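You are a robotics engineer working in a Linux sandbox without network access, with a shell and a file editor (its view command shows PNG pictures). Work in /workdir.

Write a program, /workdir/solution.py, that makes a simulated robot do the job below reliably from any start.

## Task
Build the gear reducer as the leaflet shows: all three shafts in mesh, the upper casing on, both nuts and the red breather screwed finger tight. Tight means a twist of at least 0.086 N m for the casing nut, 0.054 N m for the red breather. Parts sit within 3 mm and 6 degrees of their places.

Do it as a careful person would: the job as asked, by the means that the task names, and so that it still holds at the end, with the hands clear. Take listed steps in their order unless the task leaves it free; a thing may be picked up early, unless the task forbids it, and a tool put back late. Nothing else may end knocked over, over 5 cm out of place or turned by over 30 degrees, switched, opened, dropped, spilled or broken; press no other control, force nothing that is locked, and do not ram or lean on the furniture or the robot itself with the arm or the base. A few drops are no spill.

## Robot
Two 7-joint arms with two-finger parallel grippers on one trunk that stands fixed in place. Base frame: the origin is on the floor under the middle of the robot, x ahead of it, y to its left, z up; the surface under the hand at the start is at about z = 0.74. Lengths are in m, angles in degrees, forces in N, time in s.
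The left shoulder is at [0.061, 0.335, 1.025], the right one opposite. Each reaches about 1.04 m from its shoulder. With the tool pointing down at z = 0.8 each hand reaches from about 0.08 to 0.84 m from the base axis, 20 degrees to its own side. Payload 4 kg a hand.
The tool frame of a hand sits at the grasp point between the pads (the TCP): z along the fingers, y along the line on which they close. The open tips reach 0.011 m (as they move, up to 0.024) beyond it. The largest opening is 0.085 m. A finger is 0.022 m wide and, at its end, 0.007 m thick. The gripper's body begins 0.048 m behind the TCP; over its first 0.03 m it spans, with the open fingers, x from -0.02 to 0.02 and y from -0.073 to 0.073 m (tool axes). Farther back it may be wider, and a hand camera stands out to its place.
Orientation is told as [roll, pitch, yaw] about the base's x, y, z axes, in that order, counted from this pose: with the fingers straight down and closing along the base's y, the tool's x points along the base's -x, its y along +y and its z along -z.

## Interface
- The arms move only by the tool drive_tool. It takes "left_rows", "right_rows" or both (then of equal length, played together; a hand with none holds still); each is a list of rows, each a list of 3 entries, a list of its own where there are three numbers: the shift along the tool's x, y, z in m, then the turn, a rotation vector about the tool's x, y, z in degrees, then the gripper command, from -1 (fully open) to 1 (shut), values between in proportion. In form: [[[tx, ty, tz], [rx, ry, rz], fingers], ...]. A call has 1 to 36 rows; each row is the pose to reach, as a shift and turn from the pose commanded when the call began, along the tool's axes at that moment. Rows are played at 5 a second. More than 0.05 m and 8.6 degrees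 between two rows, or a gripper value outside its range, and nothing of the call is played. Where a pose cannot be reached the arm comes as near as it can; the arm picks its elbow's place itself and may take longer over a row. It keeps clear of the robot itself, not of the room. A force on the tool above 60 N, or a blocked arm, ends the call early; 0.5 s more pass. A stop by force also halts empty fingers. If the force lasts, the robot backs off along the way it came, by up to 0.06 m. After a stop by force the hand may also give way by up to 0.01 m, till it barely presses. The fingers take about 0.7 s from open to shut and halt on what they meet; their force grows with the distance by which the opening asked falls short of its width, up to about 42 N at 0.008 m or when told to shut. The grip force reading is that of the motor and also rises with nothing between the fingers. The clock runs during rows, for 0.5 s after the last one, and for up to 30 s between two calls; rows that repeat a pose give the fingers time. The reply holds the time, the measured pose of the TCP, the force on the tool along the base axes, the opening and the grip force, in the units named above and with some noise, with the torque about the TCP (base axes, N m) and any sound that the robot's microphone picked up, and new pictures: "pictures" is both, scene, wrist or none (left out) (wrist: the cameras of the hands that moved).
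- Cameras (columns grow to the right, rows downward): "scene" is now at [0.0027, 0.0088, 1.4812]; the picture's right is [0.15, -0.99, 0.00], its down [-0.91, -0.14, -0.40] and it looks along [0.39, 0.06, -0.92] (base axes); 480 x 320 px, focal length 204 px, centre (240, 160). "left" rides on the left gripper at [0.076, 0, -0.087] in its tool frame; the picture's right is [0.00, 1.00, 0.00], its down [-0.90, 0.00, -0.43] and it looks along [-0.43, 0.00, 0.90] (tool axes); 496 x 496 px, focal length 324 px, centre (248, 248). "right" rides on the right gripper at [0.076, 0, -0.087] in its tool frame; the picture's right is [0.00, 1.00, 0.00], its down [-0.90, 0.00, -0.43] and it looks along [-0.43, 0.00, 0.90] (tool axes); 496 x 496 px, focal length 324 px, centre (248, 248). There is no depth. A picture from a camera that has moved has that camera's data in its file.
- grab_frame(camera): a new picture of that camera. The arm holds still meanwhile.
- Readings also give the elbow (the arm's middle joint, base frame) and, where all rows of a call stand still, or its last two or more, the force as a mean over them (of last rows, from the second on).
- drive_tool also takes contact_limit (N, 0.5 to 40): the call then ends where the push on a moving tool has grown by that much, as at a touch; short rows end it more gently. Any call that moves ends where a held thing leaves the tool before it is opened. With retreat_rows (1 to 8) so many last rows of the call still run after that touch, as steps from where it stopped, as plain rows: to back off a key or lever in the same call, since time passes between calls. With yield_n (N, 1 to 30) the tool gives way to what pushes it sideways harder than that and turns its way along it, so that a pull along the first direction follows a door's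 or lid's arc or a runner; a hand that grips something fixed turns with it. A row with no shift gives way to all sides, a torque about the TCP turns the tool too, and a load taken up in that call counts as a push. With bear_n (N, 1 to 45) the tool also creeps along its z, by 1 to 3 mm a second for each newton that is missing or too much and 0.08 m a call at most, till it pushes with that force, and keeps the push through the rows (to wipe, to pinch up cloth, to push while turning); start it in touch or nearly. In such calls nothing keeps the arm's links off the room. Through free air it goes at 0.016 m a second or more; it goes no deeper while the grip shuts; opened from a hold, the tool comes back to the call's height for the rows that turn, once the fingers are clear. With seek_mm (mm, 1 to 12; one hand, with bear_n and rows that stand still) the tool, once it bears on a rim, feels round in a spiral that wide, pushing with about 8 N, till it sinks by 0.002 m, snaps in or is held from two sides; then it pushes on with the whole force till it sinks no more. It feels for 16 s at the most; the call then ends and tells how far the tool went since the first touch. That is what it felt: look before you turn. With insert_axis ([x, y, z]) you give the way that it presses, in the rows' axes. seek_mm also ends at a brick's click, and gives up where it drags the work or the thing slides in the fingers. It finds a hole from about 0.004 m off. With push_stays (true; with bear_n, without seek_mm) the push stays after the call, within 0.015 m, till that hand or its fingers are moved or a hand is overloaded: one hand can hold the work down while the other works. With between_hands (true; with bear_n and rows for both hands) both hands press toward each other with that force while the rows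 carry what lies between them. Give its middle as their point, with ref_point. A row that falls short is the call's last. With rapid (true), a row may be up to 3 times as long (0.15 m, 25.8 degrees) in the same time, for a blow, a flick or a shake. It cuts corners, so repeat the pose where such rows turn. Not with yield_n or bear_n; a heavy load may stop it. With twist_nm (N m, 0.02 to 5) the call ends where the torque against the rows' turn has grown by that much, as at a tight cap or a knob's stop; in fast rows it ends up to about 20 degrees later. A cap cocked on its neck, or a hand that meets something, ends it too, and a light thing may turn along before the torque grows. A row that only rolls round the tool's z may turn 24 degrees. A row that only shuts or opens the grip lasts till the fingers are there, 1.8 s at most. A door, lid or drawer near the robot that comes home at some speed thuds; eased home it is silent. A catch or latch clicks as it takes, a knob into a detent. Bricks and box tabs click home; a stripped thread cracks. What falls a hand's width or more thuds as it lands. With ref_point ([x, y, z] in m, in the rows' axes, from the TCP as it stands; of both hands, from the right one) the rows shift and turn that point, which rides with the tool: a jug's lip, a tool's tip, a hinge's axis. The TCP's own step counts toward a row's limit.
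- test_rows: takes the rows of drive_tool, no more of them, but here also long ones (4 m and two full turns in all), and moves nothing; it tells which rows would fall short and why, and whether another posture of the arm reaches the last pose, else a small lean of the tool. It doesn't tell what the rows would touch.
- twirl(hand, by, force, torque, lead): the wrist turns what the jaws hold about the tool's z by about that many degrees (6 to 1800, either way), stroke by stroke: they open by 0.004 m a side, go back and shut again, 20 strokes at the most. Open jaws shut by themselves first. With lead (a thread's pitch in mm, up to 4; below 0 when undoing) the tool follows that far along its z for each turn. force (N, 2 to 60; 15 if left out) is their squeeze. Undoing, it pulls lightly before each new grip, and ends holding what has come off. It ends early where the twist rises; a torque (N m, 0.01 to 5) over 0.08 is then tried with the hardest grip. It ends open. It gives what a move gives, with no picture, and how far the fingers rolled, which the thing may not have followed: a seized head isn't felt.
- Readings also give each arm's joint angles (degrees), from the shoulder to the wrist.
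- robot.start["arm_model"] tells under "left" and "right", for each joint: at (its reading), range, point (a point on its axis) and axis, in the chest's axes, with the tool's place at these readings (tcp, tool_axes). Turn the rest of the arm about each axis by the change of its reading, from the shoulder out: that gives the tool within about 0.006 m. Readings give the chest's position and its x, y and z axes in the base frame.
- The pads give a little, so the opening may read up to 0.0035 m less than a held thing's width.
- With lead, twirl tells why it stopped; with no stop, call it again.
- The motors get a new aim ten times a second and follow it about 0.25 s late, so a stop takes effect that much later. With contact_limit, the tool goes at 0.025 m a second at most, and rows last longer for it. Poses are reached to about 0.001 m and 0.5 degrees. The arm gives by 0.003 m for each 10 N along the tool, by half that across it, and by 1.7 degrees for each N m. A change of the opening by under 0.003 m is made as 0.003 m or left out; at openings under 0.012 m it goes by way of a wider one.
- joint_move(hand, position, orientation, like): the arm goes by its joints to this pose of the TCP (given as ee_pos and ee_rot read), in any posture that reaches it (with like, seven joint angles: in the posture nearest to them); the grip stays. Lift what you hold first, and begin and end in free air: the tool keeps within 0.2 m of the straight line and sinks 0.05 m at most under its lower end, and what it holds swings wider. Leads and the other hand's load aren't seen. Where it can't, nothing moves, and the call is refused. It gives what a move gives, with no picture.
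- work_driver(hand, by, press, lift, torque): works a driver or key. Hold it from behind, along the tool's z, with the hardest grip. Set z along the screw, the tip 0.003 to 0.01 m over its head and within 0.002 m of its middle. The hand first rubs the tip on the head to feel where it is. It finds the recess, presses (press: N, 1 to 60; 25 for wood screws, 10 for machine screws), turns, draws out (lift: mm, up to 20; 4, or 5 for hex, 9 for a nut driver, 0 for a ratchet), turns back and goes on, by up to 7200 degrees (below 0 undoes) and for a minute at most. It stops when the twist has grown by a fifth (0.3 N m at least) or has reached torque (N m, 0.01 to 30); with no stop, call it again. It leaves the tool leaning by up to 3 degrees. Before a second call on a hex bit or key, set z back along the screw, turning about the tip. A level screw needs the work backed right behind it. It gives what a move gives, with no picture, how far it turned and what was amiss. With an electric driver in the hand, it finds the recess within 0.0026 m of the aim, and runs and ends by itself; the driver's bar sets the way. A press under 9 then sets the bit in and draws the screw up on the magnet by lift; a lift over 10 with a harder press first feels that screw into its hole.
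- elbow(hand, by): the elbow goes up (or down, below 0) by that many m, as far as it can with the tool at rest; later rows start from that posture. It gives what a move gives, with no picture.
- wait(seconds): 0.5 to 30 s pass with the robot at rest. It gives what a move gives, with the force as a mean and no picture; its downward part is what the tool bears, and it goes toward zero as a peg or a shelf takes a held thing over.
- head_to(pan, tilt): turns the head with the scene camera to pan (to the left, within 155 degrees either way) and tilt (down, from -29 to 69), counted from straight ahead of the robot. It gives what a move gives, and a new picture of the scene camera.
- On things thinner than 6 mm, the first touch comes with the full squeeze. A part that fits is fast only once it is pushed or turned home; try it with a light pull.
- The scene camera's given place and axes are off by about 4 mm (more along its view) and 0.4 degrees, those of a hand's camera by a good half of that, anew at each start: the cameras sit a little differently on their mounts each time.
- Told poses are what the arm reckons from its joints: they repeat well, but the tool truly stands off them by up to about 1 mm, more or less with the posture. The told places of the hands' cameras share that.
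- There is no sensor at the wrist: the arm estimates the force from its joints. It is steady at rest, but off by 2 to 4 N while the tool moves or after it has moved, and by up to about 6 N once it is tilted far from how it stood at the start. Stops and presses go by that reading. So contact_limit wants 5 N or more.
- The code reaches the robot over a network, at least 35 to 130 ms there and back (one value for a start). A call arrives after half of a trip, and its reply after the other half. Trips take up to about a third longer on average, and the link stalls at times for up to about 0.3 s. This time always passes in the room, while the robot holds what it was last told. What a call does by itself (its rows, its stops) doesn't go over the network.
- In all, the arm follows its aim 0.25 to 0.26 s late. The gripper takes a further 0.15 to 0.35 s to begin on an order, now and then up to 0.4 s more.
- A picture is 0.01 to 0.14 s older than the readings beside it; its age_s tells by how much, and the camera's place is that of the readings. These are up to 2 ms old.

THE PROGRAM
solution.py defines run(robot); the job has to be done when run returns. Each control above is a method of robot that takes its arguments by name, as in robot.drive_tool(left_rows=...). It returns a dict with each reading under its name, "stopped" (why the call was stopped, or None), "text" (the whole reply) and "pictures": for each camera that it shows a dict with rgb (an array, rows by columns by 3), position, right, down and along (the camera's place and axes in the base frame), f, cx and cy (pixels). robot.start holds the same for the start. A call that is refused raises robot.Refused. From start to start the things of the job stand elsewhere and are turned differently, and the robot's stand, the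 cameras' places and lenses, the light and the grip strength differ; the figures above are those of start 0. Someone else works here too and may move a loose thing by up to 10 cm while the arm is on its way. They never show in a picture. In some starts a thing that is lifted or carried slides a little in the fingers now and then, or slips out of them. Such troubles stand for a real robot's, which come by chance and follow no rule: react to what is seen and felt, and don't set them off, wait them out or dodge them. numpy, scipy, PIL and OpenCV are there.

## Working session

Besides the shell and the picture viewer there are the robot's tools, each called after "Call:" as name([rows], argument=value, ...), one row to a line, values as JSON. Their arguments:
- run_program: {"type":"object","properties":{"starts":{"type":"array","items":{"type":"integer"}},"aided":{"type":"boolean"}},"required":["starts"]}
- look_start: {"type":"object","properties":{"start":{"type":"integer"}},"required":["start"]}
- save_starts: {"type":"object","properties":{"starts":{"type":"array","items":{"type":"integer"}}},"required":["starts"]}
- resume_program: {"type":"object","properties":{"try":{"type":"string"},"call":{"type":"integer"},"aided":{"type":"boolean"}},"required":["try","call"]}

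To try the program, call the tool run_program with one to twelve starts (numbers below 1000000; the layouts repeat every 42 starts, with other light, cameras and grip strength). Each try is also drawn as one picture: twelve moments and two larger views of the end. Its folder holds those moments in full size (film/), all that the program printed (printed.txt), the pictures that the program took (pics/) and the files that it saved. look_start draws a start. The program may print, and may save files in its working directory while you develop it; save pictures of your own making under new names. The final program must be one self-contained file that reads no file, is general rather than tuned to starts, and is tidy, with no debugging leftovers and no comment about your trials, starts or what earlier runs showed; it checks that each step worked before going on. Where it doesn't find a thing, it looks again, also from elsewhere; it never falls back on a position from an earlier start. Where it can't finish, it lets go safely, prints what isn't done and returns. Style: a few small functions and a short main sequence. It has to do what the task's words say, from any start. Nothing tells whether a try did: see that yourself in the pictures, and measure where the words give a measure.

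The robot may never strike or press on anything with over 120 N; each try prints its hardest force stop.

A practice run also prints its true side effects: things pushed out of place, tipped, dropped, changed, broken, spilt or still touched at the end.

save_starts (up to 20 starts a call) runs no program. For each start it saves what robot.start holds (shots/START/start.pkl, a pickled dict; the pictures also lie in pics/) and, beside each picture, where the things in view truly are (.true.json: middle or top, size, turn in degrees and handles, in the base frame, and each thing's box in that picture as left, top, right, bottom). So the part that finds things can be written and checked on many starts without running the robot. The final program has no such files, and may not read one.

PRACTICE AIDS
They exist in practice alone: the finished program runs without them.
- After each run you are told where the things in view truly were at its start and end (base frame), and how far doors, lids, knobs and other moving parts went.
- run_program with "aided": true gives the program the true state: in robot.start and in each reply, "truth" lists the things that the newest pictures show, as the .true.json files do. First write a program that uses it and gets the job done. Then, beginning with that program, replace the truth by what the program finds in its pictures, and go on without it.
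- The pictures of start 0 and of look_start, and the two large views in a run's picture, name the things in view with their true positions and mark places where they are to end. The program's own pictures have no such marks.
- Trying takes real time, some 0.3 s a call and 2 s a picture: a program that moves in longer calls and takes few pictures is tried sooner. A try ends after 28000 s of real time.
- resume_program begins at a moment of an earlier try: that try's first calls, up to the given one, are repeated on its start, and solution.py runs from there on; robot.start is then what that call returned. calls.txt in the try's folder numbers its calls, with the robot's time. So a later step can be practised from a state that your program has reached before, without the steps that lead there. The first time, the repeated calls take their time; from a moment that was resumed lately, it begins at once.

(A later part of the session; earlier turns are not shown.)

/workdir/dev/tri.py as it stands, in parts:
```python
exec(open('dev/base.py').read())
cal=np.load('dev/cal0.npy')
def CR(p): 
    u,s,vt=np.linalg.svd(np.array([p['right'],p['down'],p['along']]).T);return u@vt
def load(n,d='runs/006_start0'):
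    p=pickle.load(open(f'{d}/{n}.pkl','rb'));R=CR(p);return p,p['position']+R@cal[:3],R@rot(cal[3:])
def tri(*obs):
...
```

View /workdir/dev/m.png

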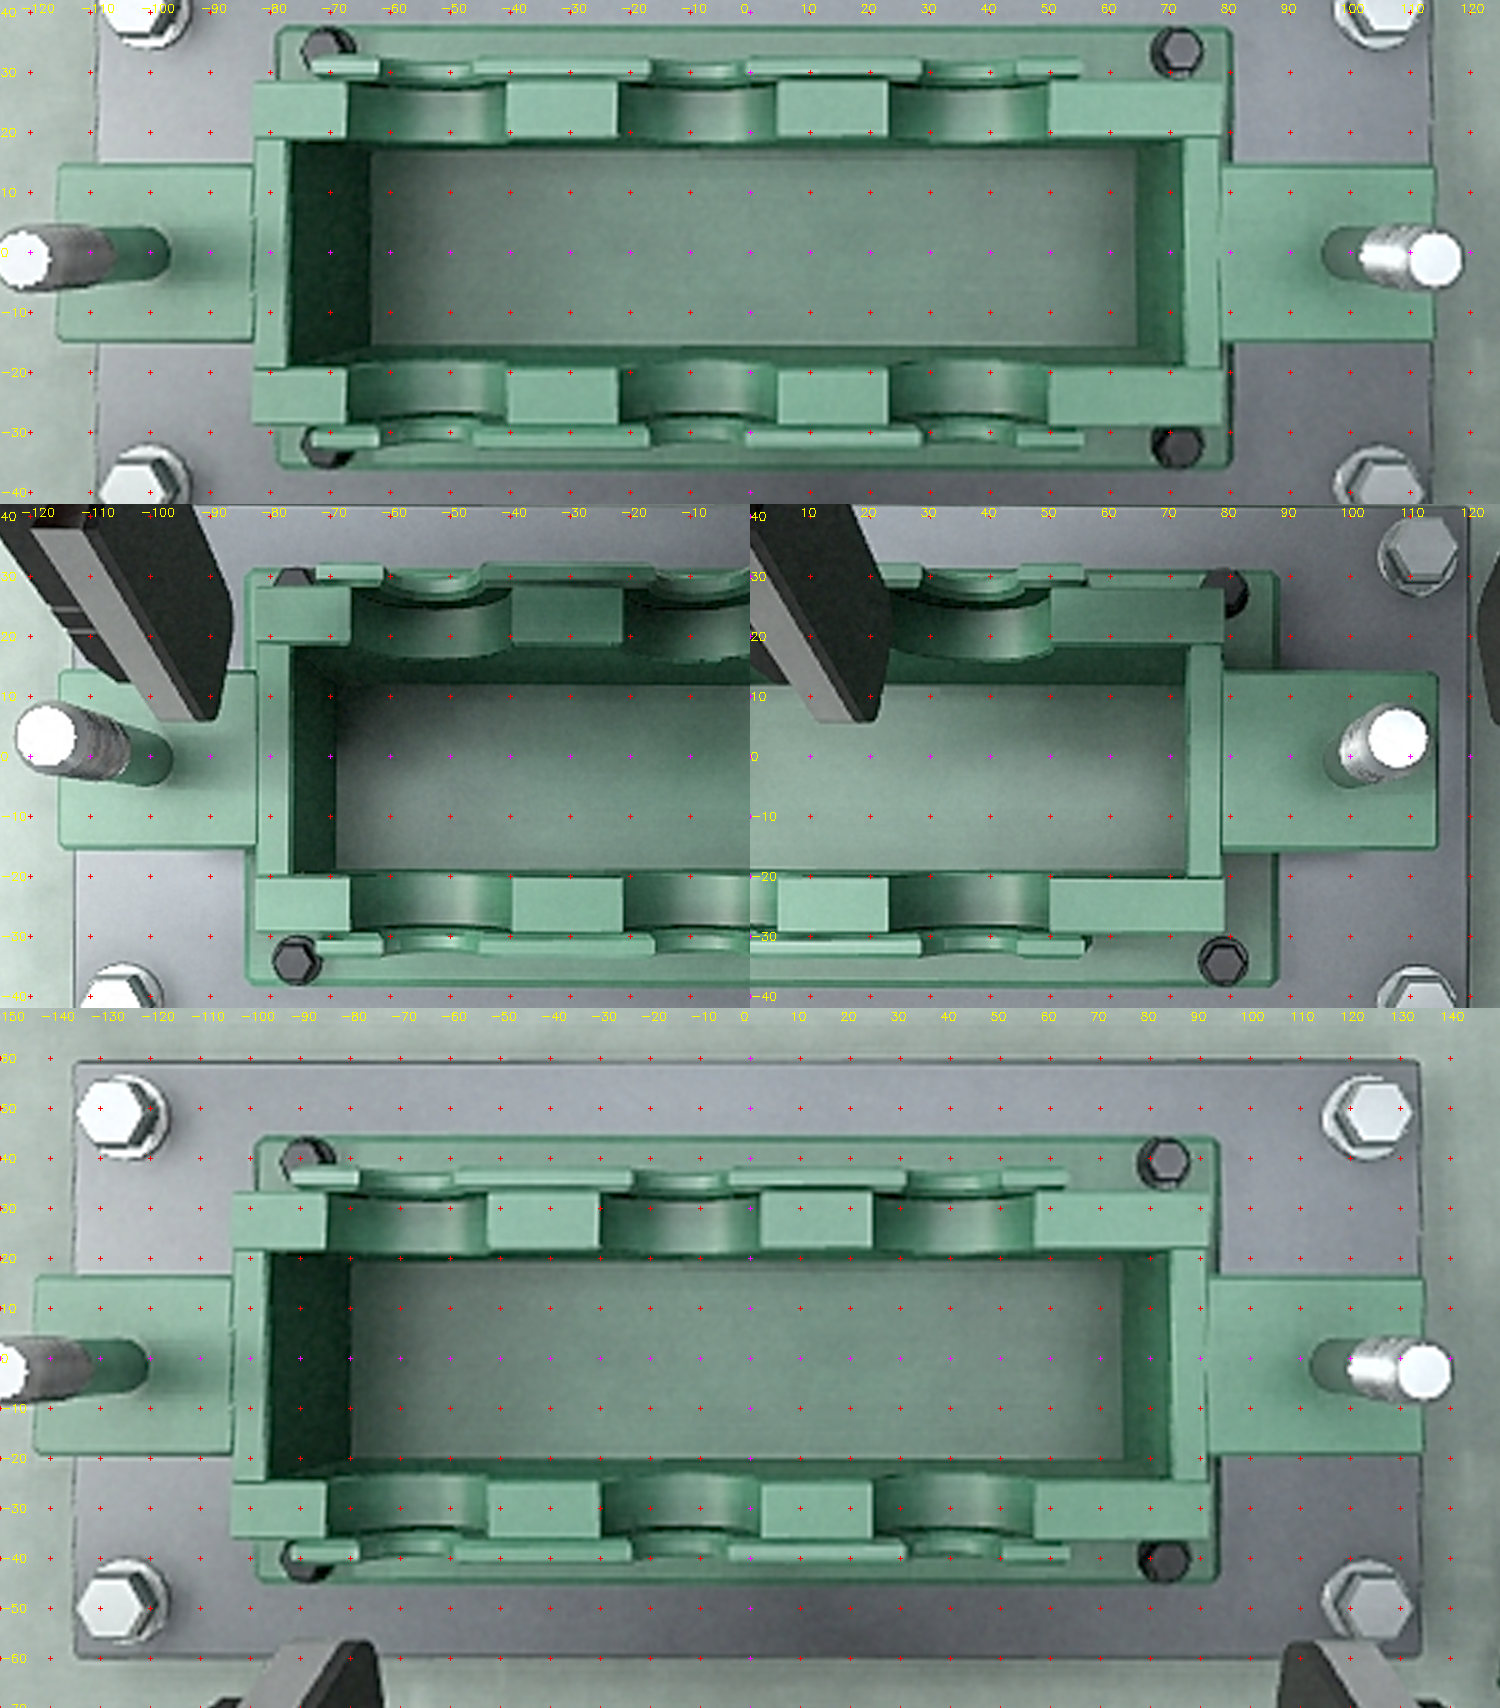

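View /workdir/dev/m2.png

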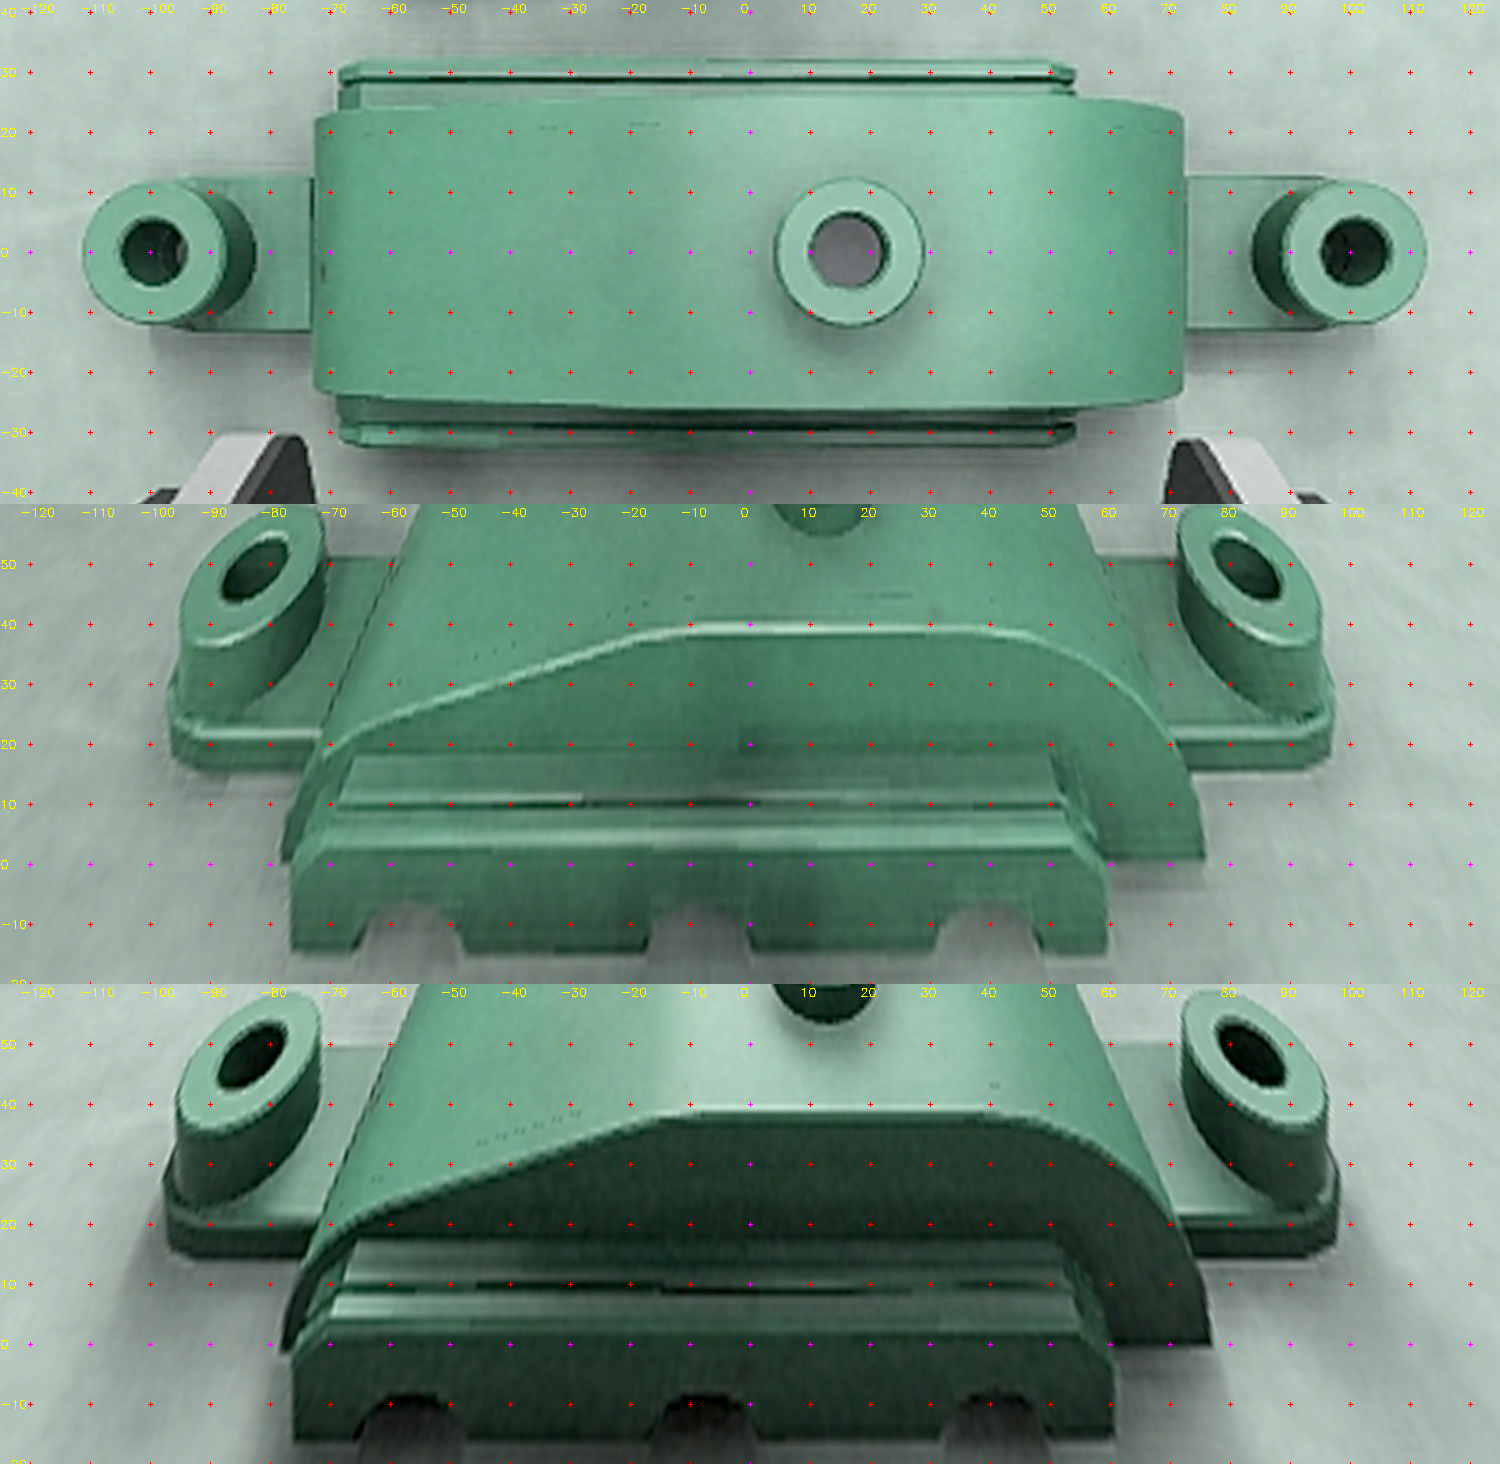

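```bash
cd /workdir; mkdir -p src; cat > src/a_geom.py <<'E'
"""Builds the gear reducer: three shafts, the upper casing, two nuts and the breather."""
import itertools
from dataclasses import dataclass, field

import cv2
import numpy as np
from scipy.spatial import ConvexHull
from scipy.spatial.transform import Rotation

MM = 0.001
DEG = np.pi / 180
BENCH = 0.74
X, Y, Z = np.eye(3)
DOWN = np.diag([-1.0, 1.0, -1.0])
norm = np.linalg.norm


# ---------------------------------------------------------------- poses

def unit(v):
    return np.asarray(v, float) / max(norm(v), 1e-12)


def rot(vector):
    return Rotation.from_rotvec(vector).as_matrix()


def rotvec(matrix):
    return Rotation.from_matrix(np.array(matrix)).as_rotvec()


def wrap(angle, period=2 * np.pi):
    return (angle + period / 2) % period - period / 2


def pose(p=(0, 0, 0), R=np.eye(3)):
    T = np.eye(4)
    T[:3, :3], T[:3, 3] = R, p
    return T


def inv(T):
    return pose(-T[:3, :3].T @ T[:3, 3], T[:3, :3].T)


def place(T, points):
    return np.asarray(points, float) @ T[:3, :3].T + T[:3, 3]


def shifted(T, by):
    return pose(T[:3, 3] + by, T[:3, :3])


def turned(T, by, about=None):
    """T turned by a rotation vector in the outer axes, about a point (its own origin if none)."""
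    about = T[:3, 3] if about is None else about
    return pose(about + rot(by) @ (T[:3, 3] - about), rot(by) @ T[:3, :3])


def swing(a, b):
    """The least rotation vector that takes direction a to direction b."""
    cross = np.cross(a, b)
    return unit(cross) * np.arctan2(norm(cross), np.dot(a, b))


def frame(y, z):
    """Axes with this y, and z as near to the given one as it can be."""
    x = unit(np.cross(y, z))
    return np.column_stack([x, unit(y), np.cross(x, unit(y))])


def gap(A, B):
    """Distance and angle between two poses."""
    return norm(A[:3, 3] - B[:3, 3]), norm(rotvec(A[:3, :3].T @ B[:3, :3]))


E
cat > src/b_shape.py <<'E'
# ---------------------------------------------------------------- shapes

def box(xs, ys, zs):
    return np.array(list(itertools.product(xs, ys, zs)), float)


def ring(radius, z, x=0.0, y=0.0, sides=32, phase=0.0):
    a = np.arange(sides) * 2 * np.pi / sides + phase
    return np.column_stack([x + radius * np.cos(a), y + radius * np.sin(a), np.full(sides, z)])


def drum(radius, zs, x=0.0, y=0.0, sides=32):
    return np.vstack([ring(radius, z, x, y, sides) for z in zs])


def slab(outline, ys):
    """An outline in x and z, drawn out along y."""
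    return np.array([(x, y, z) for x, z in outline for y in ys], float)


class Shape:
    """A thing made of convex solids, each a colour and its corners in mm, and of rims drawn on it.

    A rim is a ring of points on a face with the sign of that face's normal along z.
    """

    def __init__(self, solids, rims=(), step=1.5 * MM):
        self.colours = [colour for colour, _ in solids]
        self.corners = [np.asarray(points) * MM for _, points in solids]
        hulls = [ConvexHull(points) for points in self.corners]
        planes = [np.unique(hull.equations.round(7), axis=0) for hull in hulls]
        self.planes = np.vstack(planes)
        self.first = np.cumsum([0] + [len(p) for p in planes[:-1]])
        self.middles = np.array([points.mean(0) for points in self.corners])
        lines = [(*line, k) for k, hull in enumerate(hulls) for line in self._creases(hull)]
        lines += [(a * MM, b * MM, side * Z, side * Z, -1)
                  for points, side in rims for a, b in zip(points, np.roll(points, 1, 0))]
        rows = []
        for a, b, n1, n2, k in lines:
            count = max(1, round(norm(b - a) / step))
            rows += [(*(a + (b - a) * (i + 0.5) / count), *unit(b - a), *n1, *n2, k) for i in range(count)]
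        rows = np.array(rows)
        inside = self.depths(rows[:, :3]) < 0.05 * MM
        inside[np.arange(len(rows)), rows[:, 12].astype(int)] = False
        rows = rows[~inside.any(1) | (rows[:, 12] < 0)]
        self.points, self.tangents, self.n1, self.n2 = np.split(rows[:, :12], 4, axis=1)
        bend = np.sum(self.n1 * self.n2, 1)
        self.sharp = (bend < np.cos(25 * DEG)) | (rows[:, 12] < 0)
        self.radius = norm(self.points, axis=1).max()

    @staticmethod
    def _creases(hull):
        for i, neighbours in enumerate(hull.neighbors):
            for k, j in enumerate(neighbours):
                n1, n2 = hull.equations[i, :3], hull.equations[j, :3]
                if j > i and n1 @ n2 < 0.99999:
                    yield *hull.points[np.delete(hull.simplices[i], k)], n1, n2

    def depths(self, points):
        """How far each point is outside each solid (below 0: inside)."""
        return np.maximum.reduceat(points @ self.planes[:, :3].T + self.planes[:, 3], self.first, axis=1)

    def hides(self, eye, points, grown):
        """Which points this shape, grown by that much, hides from the eye."""
        a = (self.planes[:, :3] @ eye + self.planes[:, 3] - grown).astype(np.float32)
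        b = (points @ self.planes[:, :3].T + self.planes[:, 3] - grown).astype(np.float32)
        t = a / np.where(a == b, 1e-12, a - b)
        enter = np.where(a > 0, np.where(b > 0, 2, t), 0)
        leave = np.where((a <= 0) & (b > 0), t, 1)
        return (np.maximum.reduceat(enter, self.first, 1) < np.minimum.reduceat(leave, self.first, 1)).any(1)

    def edges(self, eye):
        """Indices of the edge points that show from the eye."""
        front1 = np.sum((eye - self.points) * self.n1, 1) > 0
        front2 = np.sum((eye - self.points) * self.n2, 1) > 0
        index = np.flatnonzero((front1 != front2) | (self.sharp & front1))
        return index[~self.hides(eye, self.points[index], -0.15 * MM)]


E
cat > dev/models.py <<'E'
LOW=dict(stud=101,studr=4.8,studh=30,seat=-8,so=13.3,wi=19,wo=28.5,x0=-82,x1=79,xi0=-76,xi1=73,lug=114.5,lugw=14.5,lugt=8,px=134.5,py=59.5,pz=-44,pt=8,fx0=-94,fx1=91,fy=43,fz=-38,l0=-72,l1=55,li=29.5,lo=32.5,ls=8.3,lz=0)
def lower(d):
    d=type('D',(),d)
    seats=[d.seat-45,d.seat,d.seat+45]
    S=[('steel',box((-d.px,d.px),(-d.py,d.py),(d.pz-d.pt,d.pz))),('green',box((d.fx0,d.fx1),(-d.fy,d.fy),(d.pz,d.fz)))]
    S+=[('green',box(xs,(-d.wi,d.wi),(d.fz,0))) for xs in ((d.x0,d.xi0),(d.xi1,d.x1))]
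    for s in (-1,1):
        S+=[('green',box((s*d.lug,d.x0 if s<0 else d.x1),(-d.lugw,d.lugw),(-d.lugt,0))),('steel',drum(d.studr,(0,d.studh),s*d.stud))]
        S+=[('green',box((d.x0,d.x1),(s*d.wi,s*d.wo),(d.fz,-12)))]
        cut=[d.x0,*[x+k*d.so for x in seats for k in (-1,1)],d.x1]
        for i in range(0,8,2):
            a,b=cut[i:i+2]
            S+=[('green',slab([(a,0),(b,0),(b+(9 if i<6 else 0),-12),(a-(9 if i else 0),-12)],(s*d.wi,s*d.wo)))]
        cut=[d.l0,*[x+k*d.ls for x in seats for k in (-1,1)],d.l1]
        S+=[('green',box(cut[i:i+2],(s*d.li,s*d.lo),(-7,d.lz))) for i in range(0,8,2)]
    return Shape(S,step=3*MM)
UPP=dict(hw=24,r0=25,r1=39,c0=-53,c1=-8,c2=37,bx=101,br=12,bz=19.5,hr=5.7,lw=13,lt=6,kx=14.5,kr=11,kz=46,khr=6,s0=-70,s1=54,sy=33,sz=16)
def upper(d):
    d=type('D',(),d)
    a=np.linspace(0,np.pi,17)
    arc=[(c+r*np.cos(t),r*np.sin(t)) for c,r in ((d.c0,d.r0),(d.c1,d.r1),(d.c2,d.r1)) for t in a]
    S=[('green',slab(arc,(-d.hw,d.hw))),('green',slab([(d.s0,0),(d.s0,d.sz-5),(d.s0+5,d.sz),(d.s1-5,d.sz),(d.s1,d.sz-5),(d.s1,0)],(-d.sy,d.sy))),
       ('green',np.vstack([drum(d.lw,(0,d.lt),s*d.bx) for s in (-1,1)])),('green',drum(d.kr,(30,d.kz),d.kx))]
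    S+=[('green',drum(d.br,(d.lt,d.bz),s*d.bx)) for s in (-1,1)]
    return Shape(S,[(ring(d.hr,d.bz,s*d.bx),1) for s in (-1,1)]+[(ring(d.khr,d.kz,d.kx),1)],step=2*MM)
def gear(col,n,zs,tip,root,wt,wr):
    tooth=np.array([(x,s*y,z) for x,y in ((root-0.5,wr),((root+tip)/2,wr*0.9),(tip,wt)) for s in(-1,1) for z in zs])
    return [(col,drum(root,zs,sides=24))]+[(col,tooth@rot(Z*k*2*np.pi/n).T) for k in range(n)]
SH=dict(bo=28,bi=20,br=12,mr=6,er=4,end=57,g0=2.5,g1=16.3,tip=32.2,root=26.9,wt=0.7,wr=2.1,h0=2.5,h1=16.3,tip2=17.2,root2=11.9,s0=7,s1=10)
def shaft(kind,d):
    d=type('D',(),d)
    S=[('steel',drum(d.br,(s*d.bi,s*d.bo))) for s in (-1,1)]+[('steel',drum(d.mr,(-d.bi,d.bi),sides=24))]
    if kind!='counter': S+=[('steel',drum(d.er,(-d.bo,-d.end),sides=24))]
    if kind!='pinion': S+=gear('gold' if kind=='output' else 'steel',24,(d.g0,d.g1),d.tip,d.root,d.wt,d.wr)
    if kind!='output': S+=gear('steel',12,(d.h0,d.h1) if kind=='pinion' else (-d.h0,-d.h1),d.tip2,d.root2,d.wt,d.wr)
    return Shape(S,[(ring(r,s*d.bo),s) for s in (-1,1) for r in (d.s0,d.s1)])
NUT=dict(r=9.8,h=5,hr=6.2)
def nut(d):
    d=type('D',(),d)
    return Shape([('steel',drum(d.r,(-d.h,d.h),sides=6))],[(ring(d.hr,s*d.h),s) for s in(-1,1)],step=MM)
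BRE=dict(tr=4.8,t=7,hr=11,h=9,nr=7,c0=11,cr=10,c1=16,c2=19,cr2=8)
def breather(d):
    d=type('D',(),d)
    return Shape([('red',drum(d.tr,(-d.t,0))),('red',drum(d.hr,(0,d.h),sides=6)),('red',drum(d.nr,(d.h,d.c0))),('red',np.vstack([drum(d.cr,(d.c0,d.c1)),ring(d.cr2,d.c2)]))],step=MM)
BLK=dict(x=25,y=22,z=12,hr=5.5)
def block(d):
    d=type('D',(),d)
    return Shape([('white',box((-d.x,d.x),(-d.y,d.y),(-d.z,0)))],[(ring(d.hr,0),1)])
E
cat > dev/core.py <<'E'
exec(open('src/a_geom.py').read());exec(open('src/b_shape.py').read());exec(open('dev/models.py').read())
import pickle
class View:
    def __init__(s,p,cal=np.zeros(6)):
        u,_,vt=np.linalg.svd(np.array([p['right'],p['down'],p['along']]).T)
        s.T=pose(p['position'],u@vt)@pose(cal[:3],rot(cal[3:]));s.f=p['f'];s.c=np.array([p['cx'],p['cy']])-0.5;s.rgb=p['rgb'];s.raw=p
        im=cv2.GaussianBlur(s.rgb.astype(np.float32),(0,0),0.7)
        ch=np.dstack([im.mean(2),2*(im[...,1]-(im[...,0]+im[...,2])/2),im[...,0]-im[...,2]])
        s.gx,s.gy=cv2.Scharr(ch,-1,1,0)/32,cv2.Scharr(ch,-1,0,1)/32
        v,u=np.mgrid[:496,:496];s.ok=(v<285)|((abs(u-248)<105)&(v<435))
    def px(s,P):
        c=(P-s.T[:3,3])@s.T[:3,:3];return c[...,:2]/np.maximum(c[...,2:],1e-3)*s.f+s.c
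def measure(v,P,Tn,sigma,mask=True):
    uv=v.px(P);t=v.px(P+Tn*1e-4)-uv;L=norm(t,axis=1,keepdims=True);n=t[:,::-1]*[1,-1]/np.maximum(L,1e-9)
    W=int(np.ceil(2.5*sigma))+1;o=np.arange(-W,W+1.)
    m=(uv[:,None]+o[None,:,None]*n[:,None]).astype(np.float32)
    gx,gy=[cv2.remap(g,m,None,cv2.INTER_LINEAR) for g in (v.gx,v.gy)]
    a=((gx*n[:,0,None,None]+gy*n[:,1,None,None])**2).sum(2);tot=(gx**2+gy**2).sum(2)+1e-6
    r=np.sqrt(a);l,c,h=r[:,:-2],r[:,1:-1],r[:,2:]
    d=o[1:-1]+np.clip(0.5*(l-h)/np.minimum(l-2*c+h,-1e-6),-.5,.5)
    q=(c>=l)&(c>h)
    w=q*(c**2/(c**2+36))*(a/tot)[:,1:-1]**3*np.exp(-0.5*(d/sigma)**2)
    k=w.argmax(1);i=np.arange(len(k))
    iu=np.round(uv).astype(int);ok=(iu.min(1)>3)&(iu.max(1)<492)
    if mask: ok&=v.ok[iu[:,1].clip(0,495),iu[:,0].clip(0,495)]
    return uv,n,d[i,k],w[i,k]*ok,ok
def jac(v,P,n,c):
    R=v.T[:3,:3];q=(P-v.T[:3,3])@R
    g=np.column_stack([n,-(n*q[:,:2]).sum(1)/q[:,2]])*v.f/q[:,2:]@R.T
    return np.hstack([g,np.cross(P-c,g)])
def fit(sh,T,views,sig=(5,4,3,2,1.5,1,1),prior=(0.02,)*3+(0.5,)*3,mask=True):
    T0=T;S=np.diag(1/np.array(prior)**2)
    for s in sig:
        H=S.copy();b=-S@np.r_[T[:3,3]-T0[:3,3],rotvec(T[:3,:3]@T0[:3,:3].T)];sc=[]
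        for v in views:
            i=sh.edges(place(inv(T),v.T[:3,3]));P=place(T,sh.points[i])
            uv,n,d,w,ok=measure(v,P,sh.tangents[i]@T[:3,:3].T,s,mask);J=jac(v,P,n,T[:3,3])
            H+=(J.T*w)@J/s**2;b+=(J.T*w)@d/s**2;sc.append(w[ok])
        x=np.linalg.solve(H,b);T=pose(T[:3,3]+x[:3],rot(x[3:])@T[:3,:3])
    return T,np.concatenate(sc).mean()
def draw(v,items,sc=3,pad=12,size=None):
    U=[]
    for sh,T in items:
        i=sh.edges(place(inv(T),v.T[:3,3]));U.append(v.px(place(T,sh.points[i])))
    U=np.vstack(U);lo=np.maximum(U.min(0)-pad,0).astype(int);hi=np.minimum(U.max(0)+pad,496).astype(int)
    if size: sc=size/max(hi-lo)
    im=cv2.resize(v.rgb[lo[1]:hi[1],lo[0]:hi[0],::-1],None,fx=sc,fy=sc,interpolation=cv2.INTER_CUBIC)
    for u in ((U-lo+0.5)*sc-0.5): cv2.circle(im,tuple((u*8).astype(int)),7,(255,0,255),-1,cv2.LINE_AA,3)
    return im
def tile(ims,cols,out='dev/m.png'):
    h=max(i.shape[0] for i in ims);w=max(i.shape[1] for i in ims)
    ims=[cv2.copyMakeBorder(i,0,h-i.shape[0],0,w-i.shape[1],0) for i in ims]
    while len(ims)%cols: ims.append(ims[0]*0)
    cv2.imwrite(out,np.vstack([np.hstack(ims[i:i+cols]) for i in range(0,len(ims),cols)]))
def fitdims(make,D,views,Ts,free,iters=6,sig=(2,1.5,1.2,1,1,1),pv=(0.0004,0.002),mask=True):
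    """dims + one pose per view (tied loosely to the given ones)"""
    from scipy.spatial import cKDTree
    D=dict(D);T0=list(Ts);Ts=list(Ts);K=len(free);D0=dict(D)
    for it in range(iters):
        sh=make(D);dP=[]
        for k in free:
            s2=make({**D,k:D[k]+0.05});key=lambda s:np.hstack([s.points*1e3,(s.n1+s.n2)*2,np.abs(s.tangents)*2])
            dist,j=cKDTree(key(s2)).query(key(sh));d=(s2.points[j]-sh.points);d-=sh.tangents*(d*sh.tangents).sum(1,keepdims=True);d[norm(d,axis=1)>1.5e-4]=0;dP.append(d/0.05)
        dP=np.array(dP);N=K+6*len(views);H=np.zeros((N,N));b=np.zeros(N);s=sig[min(it,len(sig)-1)]
        H[:K,:K]+=np.eye(K)*0.3;b[:K]-=0.3*np.array([D[k]-D0[k] for k in free]);sc=[]
        for m,(v,T) in enumerate(zip(views,Ts)):
            i=sh.edges(place(inv(T),v.T[:3,3]));P=place(T,sh.points[i])
            uv,n,d,w,ok=measure(v,P,sh.tangents[i]@T[:3,:3].T,s,mask);J=jac(v,P,n,T[:3,3]);sc.append(w[ok].mean())
            Jd=np.einsum('nc,knc->nk',J[:,:3]@T[:3,:3],dP[:,i]);JJ=np.hstack([Jd,J]);ix=np.r_[:K,K+6*m:K+6*m+6]
            H[np.ix_(ix,ix)]+=(JJ.T*w)@JJ/s**2;b[ix]+=(JJ.T*w)@d/s**2
            S=10/np.repeat(pv,3)**2;H[ix[K:],ix[K:]]+=S;b[ix[K:]]-=S*np.r_[T[:3,3]-T0[m][:3,3],rotvec(T[:3,:3]@T0[m][:3,:3].T)]
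        x=np.linalg.solve(H,b)
        for k,name in enumerate(free): D[name]=round(D[name]+x[k],3)
        Ts=[pose(T[:3,3]+y[:3],rot(y[3:])@T[:3,:3]) for T,y in zip(Ts,x[K:].reshape(-1,6))]
        mean=np.mean([T[:3,3]-U[:3,3] for T,U in zip(Ts,T0)],0);mr=np.mean([rotvec(T[:3,:3]@U[:3,:3].T) for T,U in zip(Ts,T0)],0)
        T0=[pose(U[:3,3]+mean,rot(mr)@U[:3,:3]) for U in T0]
    print({k:round(float(v),2) for k,v in D.items()},np.round(np.mean(sc),3),T0[0][:3,3].round(4))
    return D,Ts
def views6(pat,d='runs/006_start0'):
    import glob
    return [View(pickle.load(open(f,'rb')),np.load('dev/cal0.npy')) for f in sorted(glob.glob(f'{d}/{pat}.pkl'))]
E
cat > dev/f1.py <<'E'
exec(open('dev/core.py').read())
import time
V=views6('case*');sh=lower(LOW);print(len(sh.points),len(sh.planes))
t=time.time();T,s=fit(sh,pose([0.4807,-0.0577,0.7915],rot(-Z*np.pi/2)),V);print(T.round(4),s,time.time()-t)
D,Ts=fitdims(lower,LOW,V,[T]*len(V),[k for k in LOW if k not in ()])
for U in Ts: print(((U[:3,3]-T[:3,3])*1e3).round(2),np.degrees(rotvec(U[:3,:3]@T[:3,:3].T)).round(2))
sh=lower(D);tile([draw(V[i],[(sh,Ts[i])],size=800) for i in (0,1,5,4)],2)
V=views6('upp*');sh=upper(UPP)
T,s=fit(sh,pose([0.47685,-0.25655,0.739],rot(-Z*10.8*DEG)),V);print(T.round(4),s)
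D,Ts=fitdims(upper,UPP,V,[T]*len(V),[k for k in UPP])
sh=upper(D);tile([draw(V[i],[(sh,Ts[i])],size=800) for i in (2,3,6,7)],2,'dev/m2.png')
E
python3 dev/f1.py
```

```text
2256 212
[[ 4.000e-04  1.000e+00  6.400e-03  4.804e-01]
 [-1.000e+00  4.000e-04 -3.000e-04 -5.720e-02]
 [-3.000e-04 -6.400e-03  1.000e+00  7.922e-01]
 [ 0.000e+00  0.000e+00  0.000e+00  1.000e+00]] 0.5515876710653622 0.658353328704834
{'stud': 100.32, 'studr': 4.14, 'studh': 30.71, 'seat': -7.94, 'so': 13.5, 'wi': 19.2, 'wo': 28.29, 'x0': -81.99, 'x1': 79.02, 'xi0': -76.41, 'xi1': 72.96, 'lug': 114.88, 'lugw': 14.7, 'lugt': 10.57, 'px': 133.88, 'py': 59.41, 'pz': -43.32, 'pt': 9.71, 'fx0': -95.36, 'fx1': 91.27, 'fy': 43.97, 'fz': -38.15, 'l0': -72.04, 'l1': 56.04, 'li': 29.77, 'lo': 32.34, 'ls': 8.01, 'lz': 0.18} 0.634 [ 0.4804 -0.0572  0.7922]
[ 0.02 -0.12  0.02] [-0.01 -0.05 -0.03]
[-0.16  0.14 -0.22] [ 0.01 -0.04 -0.01]
[-0.01 -0.03  0.06] [-0.   -0.02 -0.04]
[ 0.42  0.11 -0.2 ] [-0.02 -0.11 -0.02]
[ 0.01  0.06 -0.28] [-0.04 -0.03 -0.02]
[ 0.17  0.16 -0.36] [-0.    0.01 -0.02]
[ 0.12 -0.07 -0.13] [0.06 0.   0.01]
[ 0.14 -0.22  0.14] [-0.01 -0.09  0.03]
[ 0.03 -0.12 -0.11] [-0.02 -0.03  0.  ]
[-0.04  0.11  0.04] [ 0.   -0.09 -0.05]
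[-0.1  -0.24  0.22] [ 0.01 -0.1  -0.02]
[-0.01  0.21  0.07] [-0.01 -0.05 -0.04]
[-0.21 -0.07  0.  ] [ 0.01 -0.08 -0.08]
[-0.16 -0.29  0.  ] [-0.03 -0.04 -0.06]
[-0.15 -0.12 -0.04] [ 0.   -0.03 -0.04]
[[ 0.9824  0.1869 -0.0032  0.4769]
 [-0.1869  0.9823  0.0088 -0.2569]
 [ 0.0048 -0.0081  1.      0.7398]
 [ 0.      0.      0.      1.    ]] 0.5667131636338255
{'hw': 23.76, 'r0': 24.72, 'r1': 38.67, 'c0': -54.43, 'c1': -8.84, 'c2': 37.75, 'bx': 99.84, 'br': 11.76, 'bz': 20.8, 'hr': 5.71, 'lw': 13.88, 'lt': 6.42, 'kx': 14.11, 'kr': 10.45, 'kz': 46.45, 'khr': 5.68, 's0': -71.33, 's1': 55.25, 'sy': 32.99, 'sz': 17.33} 0.714 [ 0.477  -0.2571  0.7397]
```

View /workdir/dev/m.png

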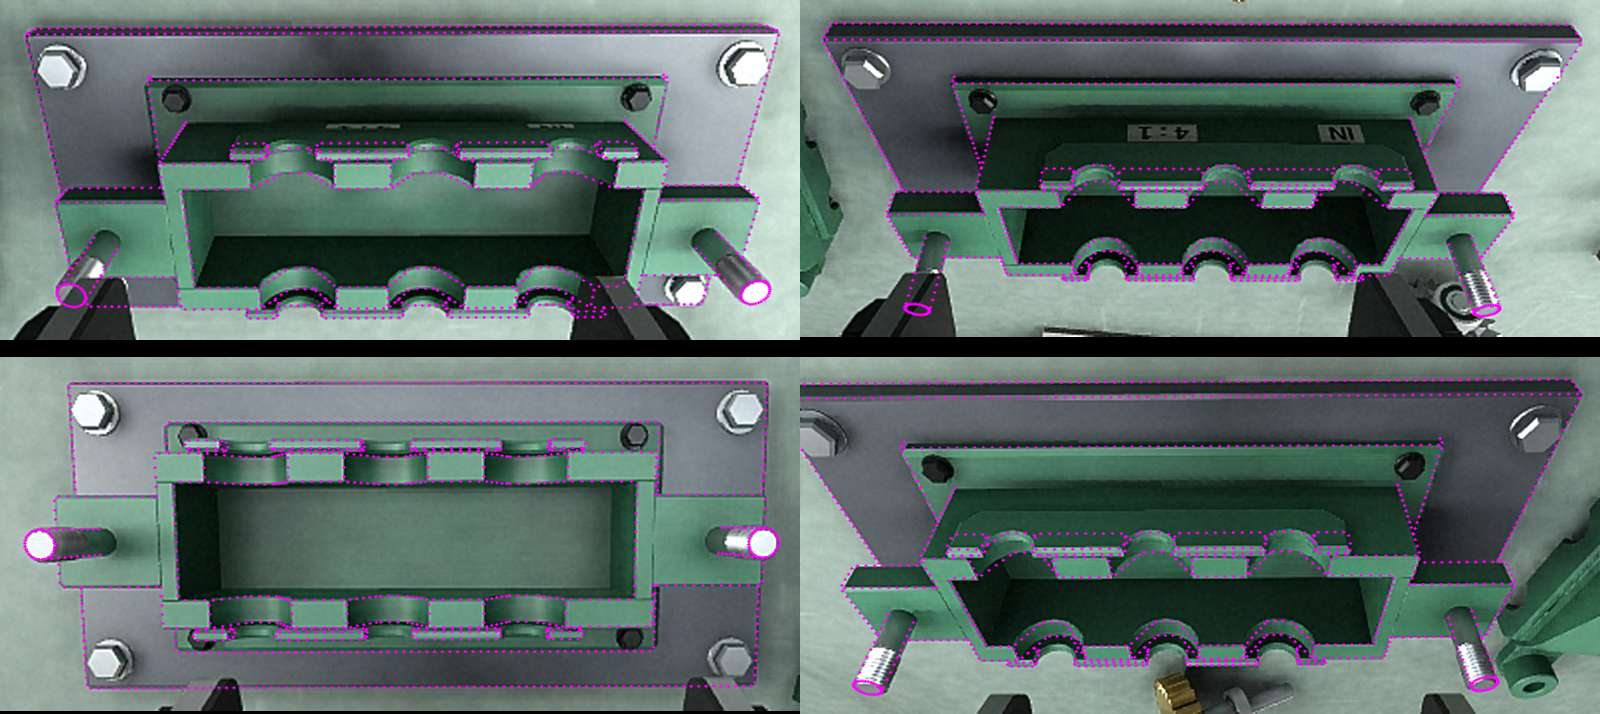

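View /workdir/dev/m2.png

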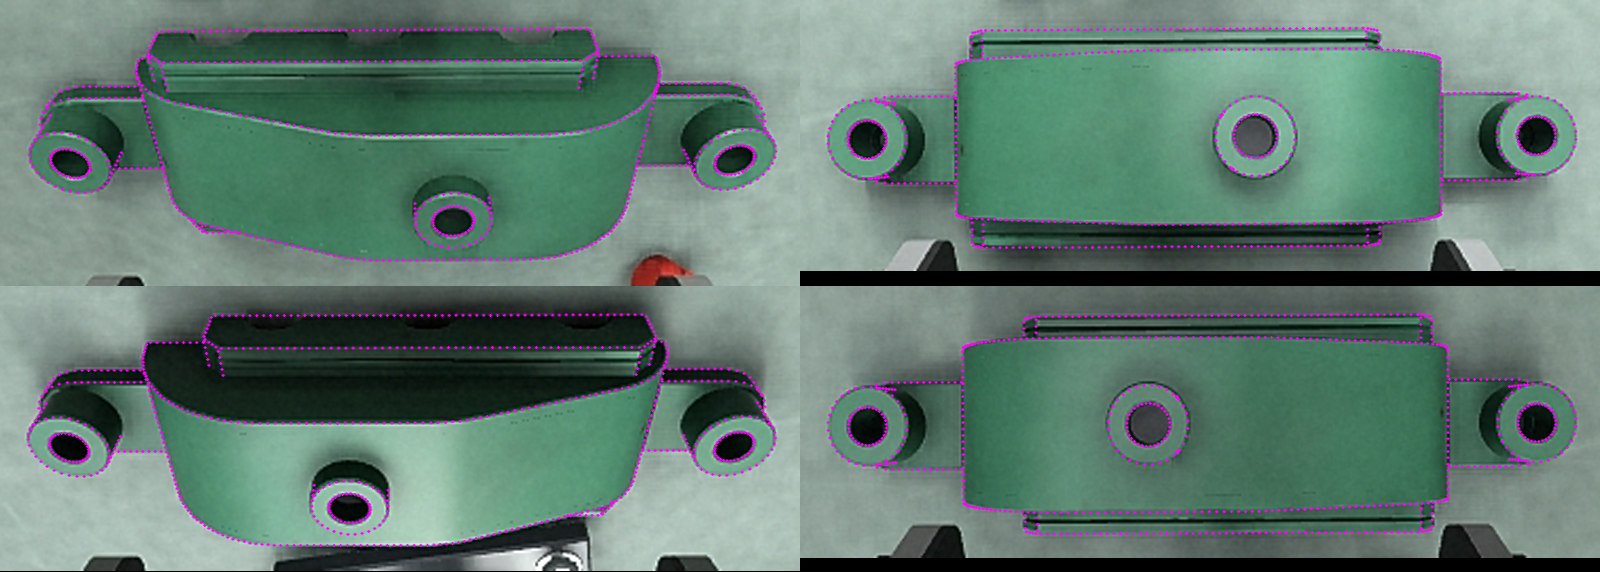

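```bash
cd /workdir; python3 - <<'E'
s=open('dev/core.py').read()
s=s.replace("pv=(0.0004,0.002),mask=True):","pv=(0.0004,0.002),mask=True,level=False):").replace("        T0=[pose(U[:3,3]+mean","        if level: mr[:2]=0\n        T0=[pose(U[:3,3]+mean")
s+='''
def phasefit(sh,T,V,n=6,per=15,**k):
    return max((fit(sh,T@pose(R=rot(Z*per*DEG*i/n)),V,**k) for i in range(n)),key=lambda r:r[1])
def axispose(c,a):
    return pose(c,rot(swing(Z,unit(a))))
'''
open('dev/core.py','w').write(s)
E
cat > dev/f1.py <<'E'
exec(open('dev/core.py').read())
V=views6('case*');LOW.update(stud=100.2,studr=4.3,studh=30.7,lugt=10.5,pt=9,fy=44,fx0=-95,so=13.5)
T=pose([0.4804,-0.0572,0.7922],rot(-Z*np.pi/2))
D,Ts=fitdims(lower,LOW,V,[T]*len(V),list(LOW),level=True,iters=8)
V=views6('upp*');UPP.update(bx=100,bz=20.8,lw=14,c0=-54,sz=17)
D,Ts=fitdims(upper,UPP,V,[pose([0.477,-0.2571,0.7397],rot(-Z*10.8*DEG))]*len(V),list(UPP),level=True,iters=8)
ims=[]
def ax(yaw,tilt): return np.array([-np.sin(yaw*DEG)*np.cos(tilt*DEG),np.cos(yaw*DEG)*np.cos(tilt*DEG),np.sin(tilt*DEG)])
a=-ax(177,-25)
for kind,V,T,free in (('output',views6('out*'),axispose(np.array([0.351,-0.072,0.762])+a*0.0145,a),'bo bi br mr er end g0 g1 tip root wt wr s0 s1'),('counter',views6('cnt*'),axispose([0.598,0.087,0.772],ax(-88,0)),'bo bi br mr g0 g1 tip root wt wr h0 h1 tip2 root2 s0 s1'),
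    ('pinion',[View(pickle.load(open(f'runs/005_start0/pin_{k}.pkl','rb'))) for k in('top','a','b','top2')],axispose(np.array([0.477,0.337,0.782])+ax(-74,0)*0.014,ax(-74,0)),'bo bi br mr er end h0 h1 tip2 root2')):
    mk=lambda d:shaft(kind,d);sh=mk(SH);print(len(sh.points),len(sh.planes))
    T,s=phasefit(sh,T,V,per=15 if kind=='output' else 30);print(kind,T[:3,2].round(3),T[:3,3].round(4),s)
    D,Ts=fitdims(mk,SH,V,[T]*len(V),free.split(),pv=(0.0004 if kind!='pinion' else 0.004,0.003));sh=mk(D)
    ims+=[draw(V[i],[(sh,Ts[i])],size=400) for i in range(4)]
tile(ims,4)
E
python3 dev/f1.py
```

```text
{'stud': 100.14, 'studr': 3.89, 'studh': 30.86, 'seat': -7.93, 'so': 13.51, 'wi': 19.24, 'wo': 28.27, 'x0': -82.0, 'x1': 79.02, 'xi0': -76.4, 'xi1': 72.95, 'lug': 114.9, 'lugw': 14.76, 'lugt': 10.59, 'px': 133.96, 'py': 59.79, 'pz': -43.35, 'pt': 9.06, 'fx0': -96.1, 'fx1': 91.25, 'fy': 44.02, 'fz': -38.37, 'l0': -71.99, 'l1': 56.02, 'li': 29.79, 'lo': 32.25, 'ls': 7.97, 'lz': 0.42} 0.661 [ 0.4804 -0.0572  0.7922]
{'hw': 23.73, 'r0': 24.45, 'r1': 38.75, 'c0': -54.92, 'c1': -8.86, 'c2': 37.72, 'bx': 99.86, 'br': 11.76, 'bz': 20.86, 'hr': 5.71, 'lw': 13.87, 'lt': 6.45, 'kx': 13.83, 'kr': 10.38, 'kz': 46.59, 'khr': 5.69, 's0': -71.41, 's1': 55.2, 'sy': 33.0, 'sz': 17.34} 0.711 [ 0.4771 -0.2569  0.7396]
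2936 338
output [0.04  0.908 0.418] [ 0.3519 -0.0582  0.7668] 0.4484898711563176
{'bo': 27.67, 'bi': 20.15, 'br': 12.79, 'mr': 6.99, 'er': 4.35, 'end': 58.35, 'g0': 2.05, 'g1': 15.51, 'tip': 32.31, 'root': 26.97, 'wt': 0.69, 'wr': 2.25, 'h0': 2.5, 'h1': 16.3, 'tip2': 17.2, 'root2': 11.9, 's0': 7.05, 's1': 10.52} 0.549 [ 0.3519 -0.0577  0.7668]
3020 434
counter [0.999 0.035 0.015] [0.5983 0.0878 0.7706] 0.46064306948869127
{'bo': 27.56, 'bi': 20.39, 'br': 12.94, 'mr': 6.67, 'er': 4.0, 'end': 57.0, 'g0': 2.37, 'g1': 15.98, 'tip': 32.27, 'root': 26.76, 'wt': 0.77, 'wr': 2.35, 'h0': 2.25, 'h1': 15.79, 'tip2': 17.5, 'root2': 12.76, 's0': 7.18, 's1': 10.59} 0.541 [0.5983 0.0881 0.7705]
2396 242
pinion [0.96  0.279 0.021] [0.492  0.3417 0.78  ] 0.2795242001277388
{'bo': 27.3, 'bi': 20.18, 'br': 12.75, 'mr': 5.32, 'er': 3.67, 'end': 55.55, 'g0': 2.5, 'g1': 16.3, 'tip': 32.2, 'root': 26.9, 'wt': 0.7, 'wr': 2.1, 'h0': 2.28, 'h1': 15.75, 'tip2': 16.97, 'root2': 11.93, 's0': 7.0, 's1': 10.0} 0.356 [0.492  0.3415 0.7794]
```

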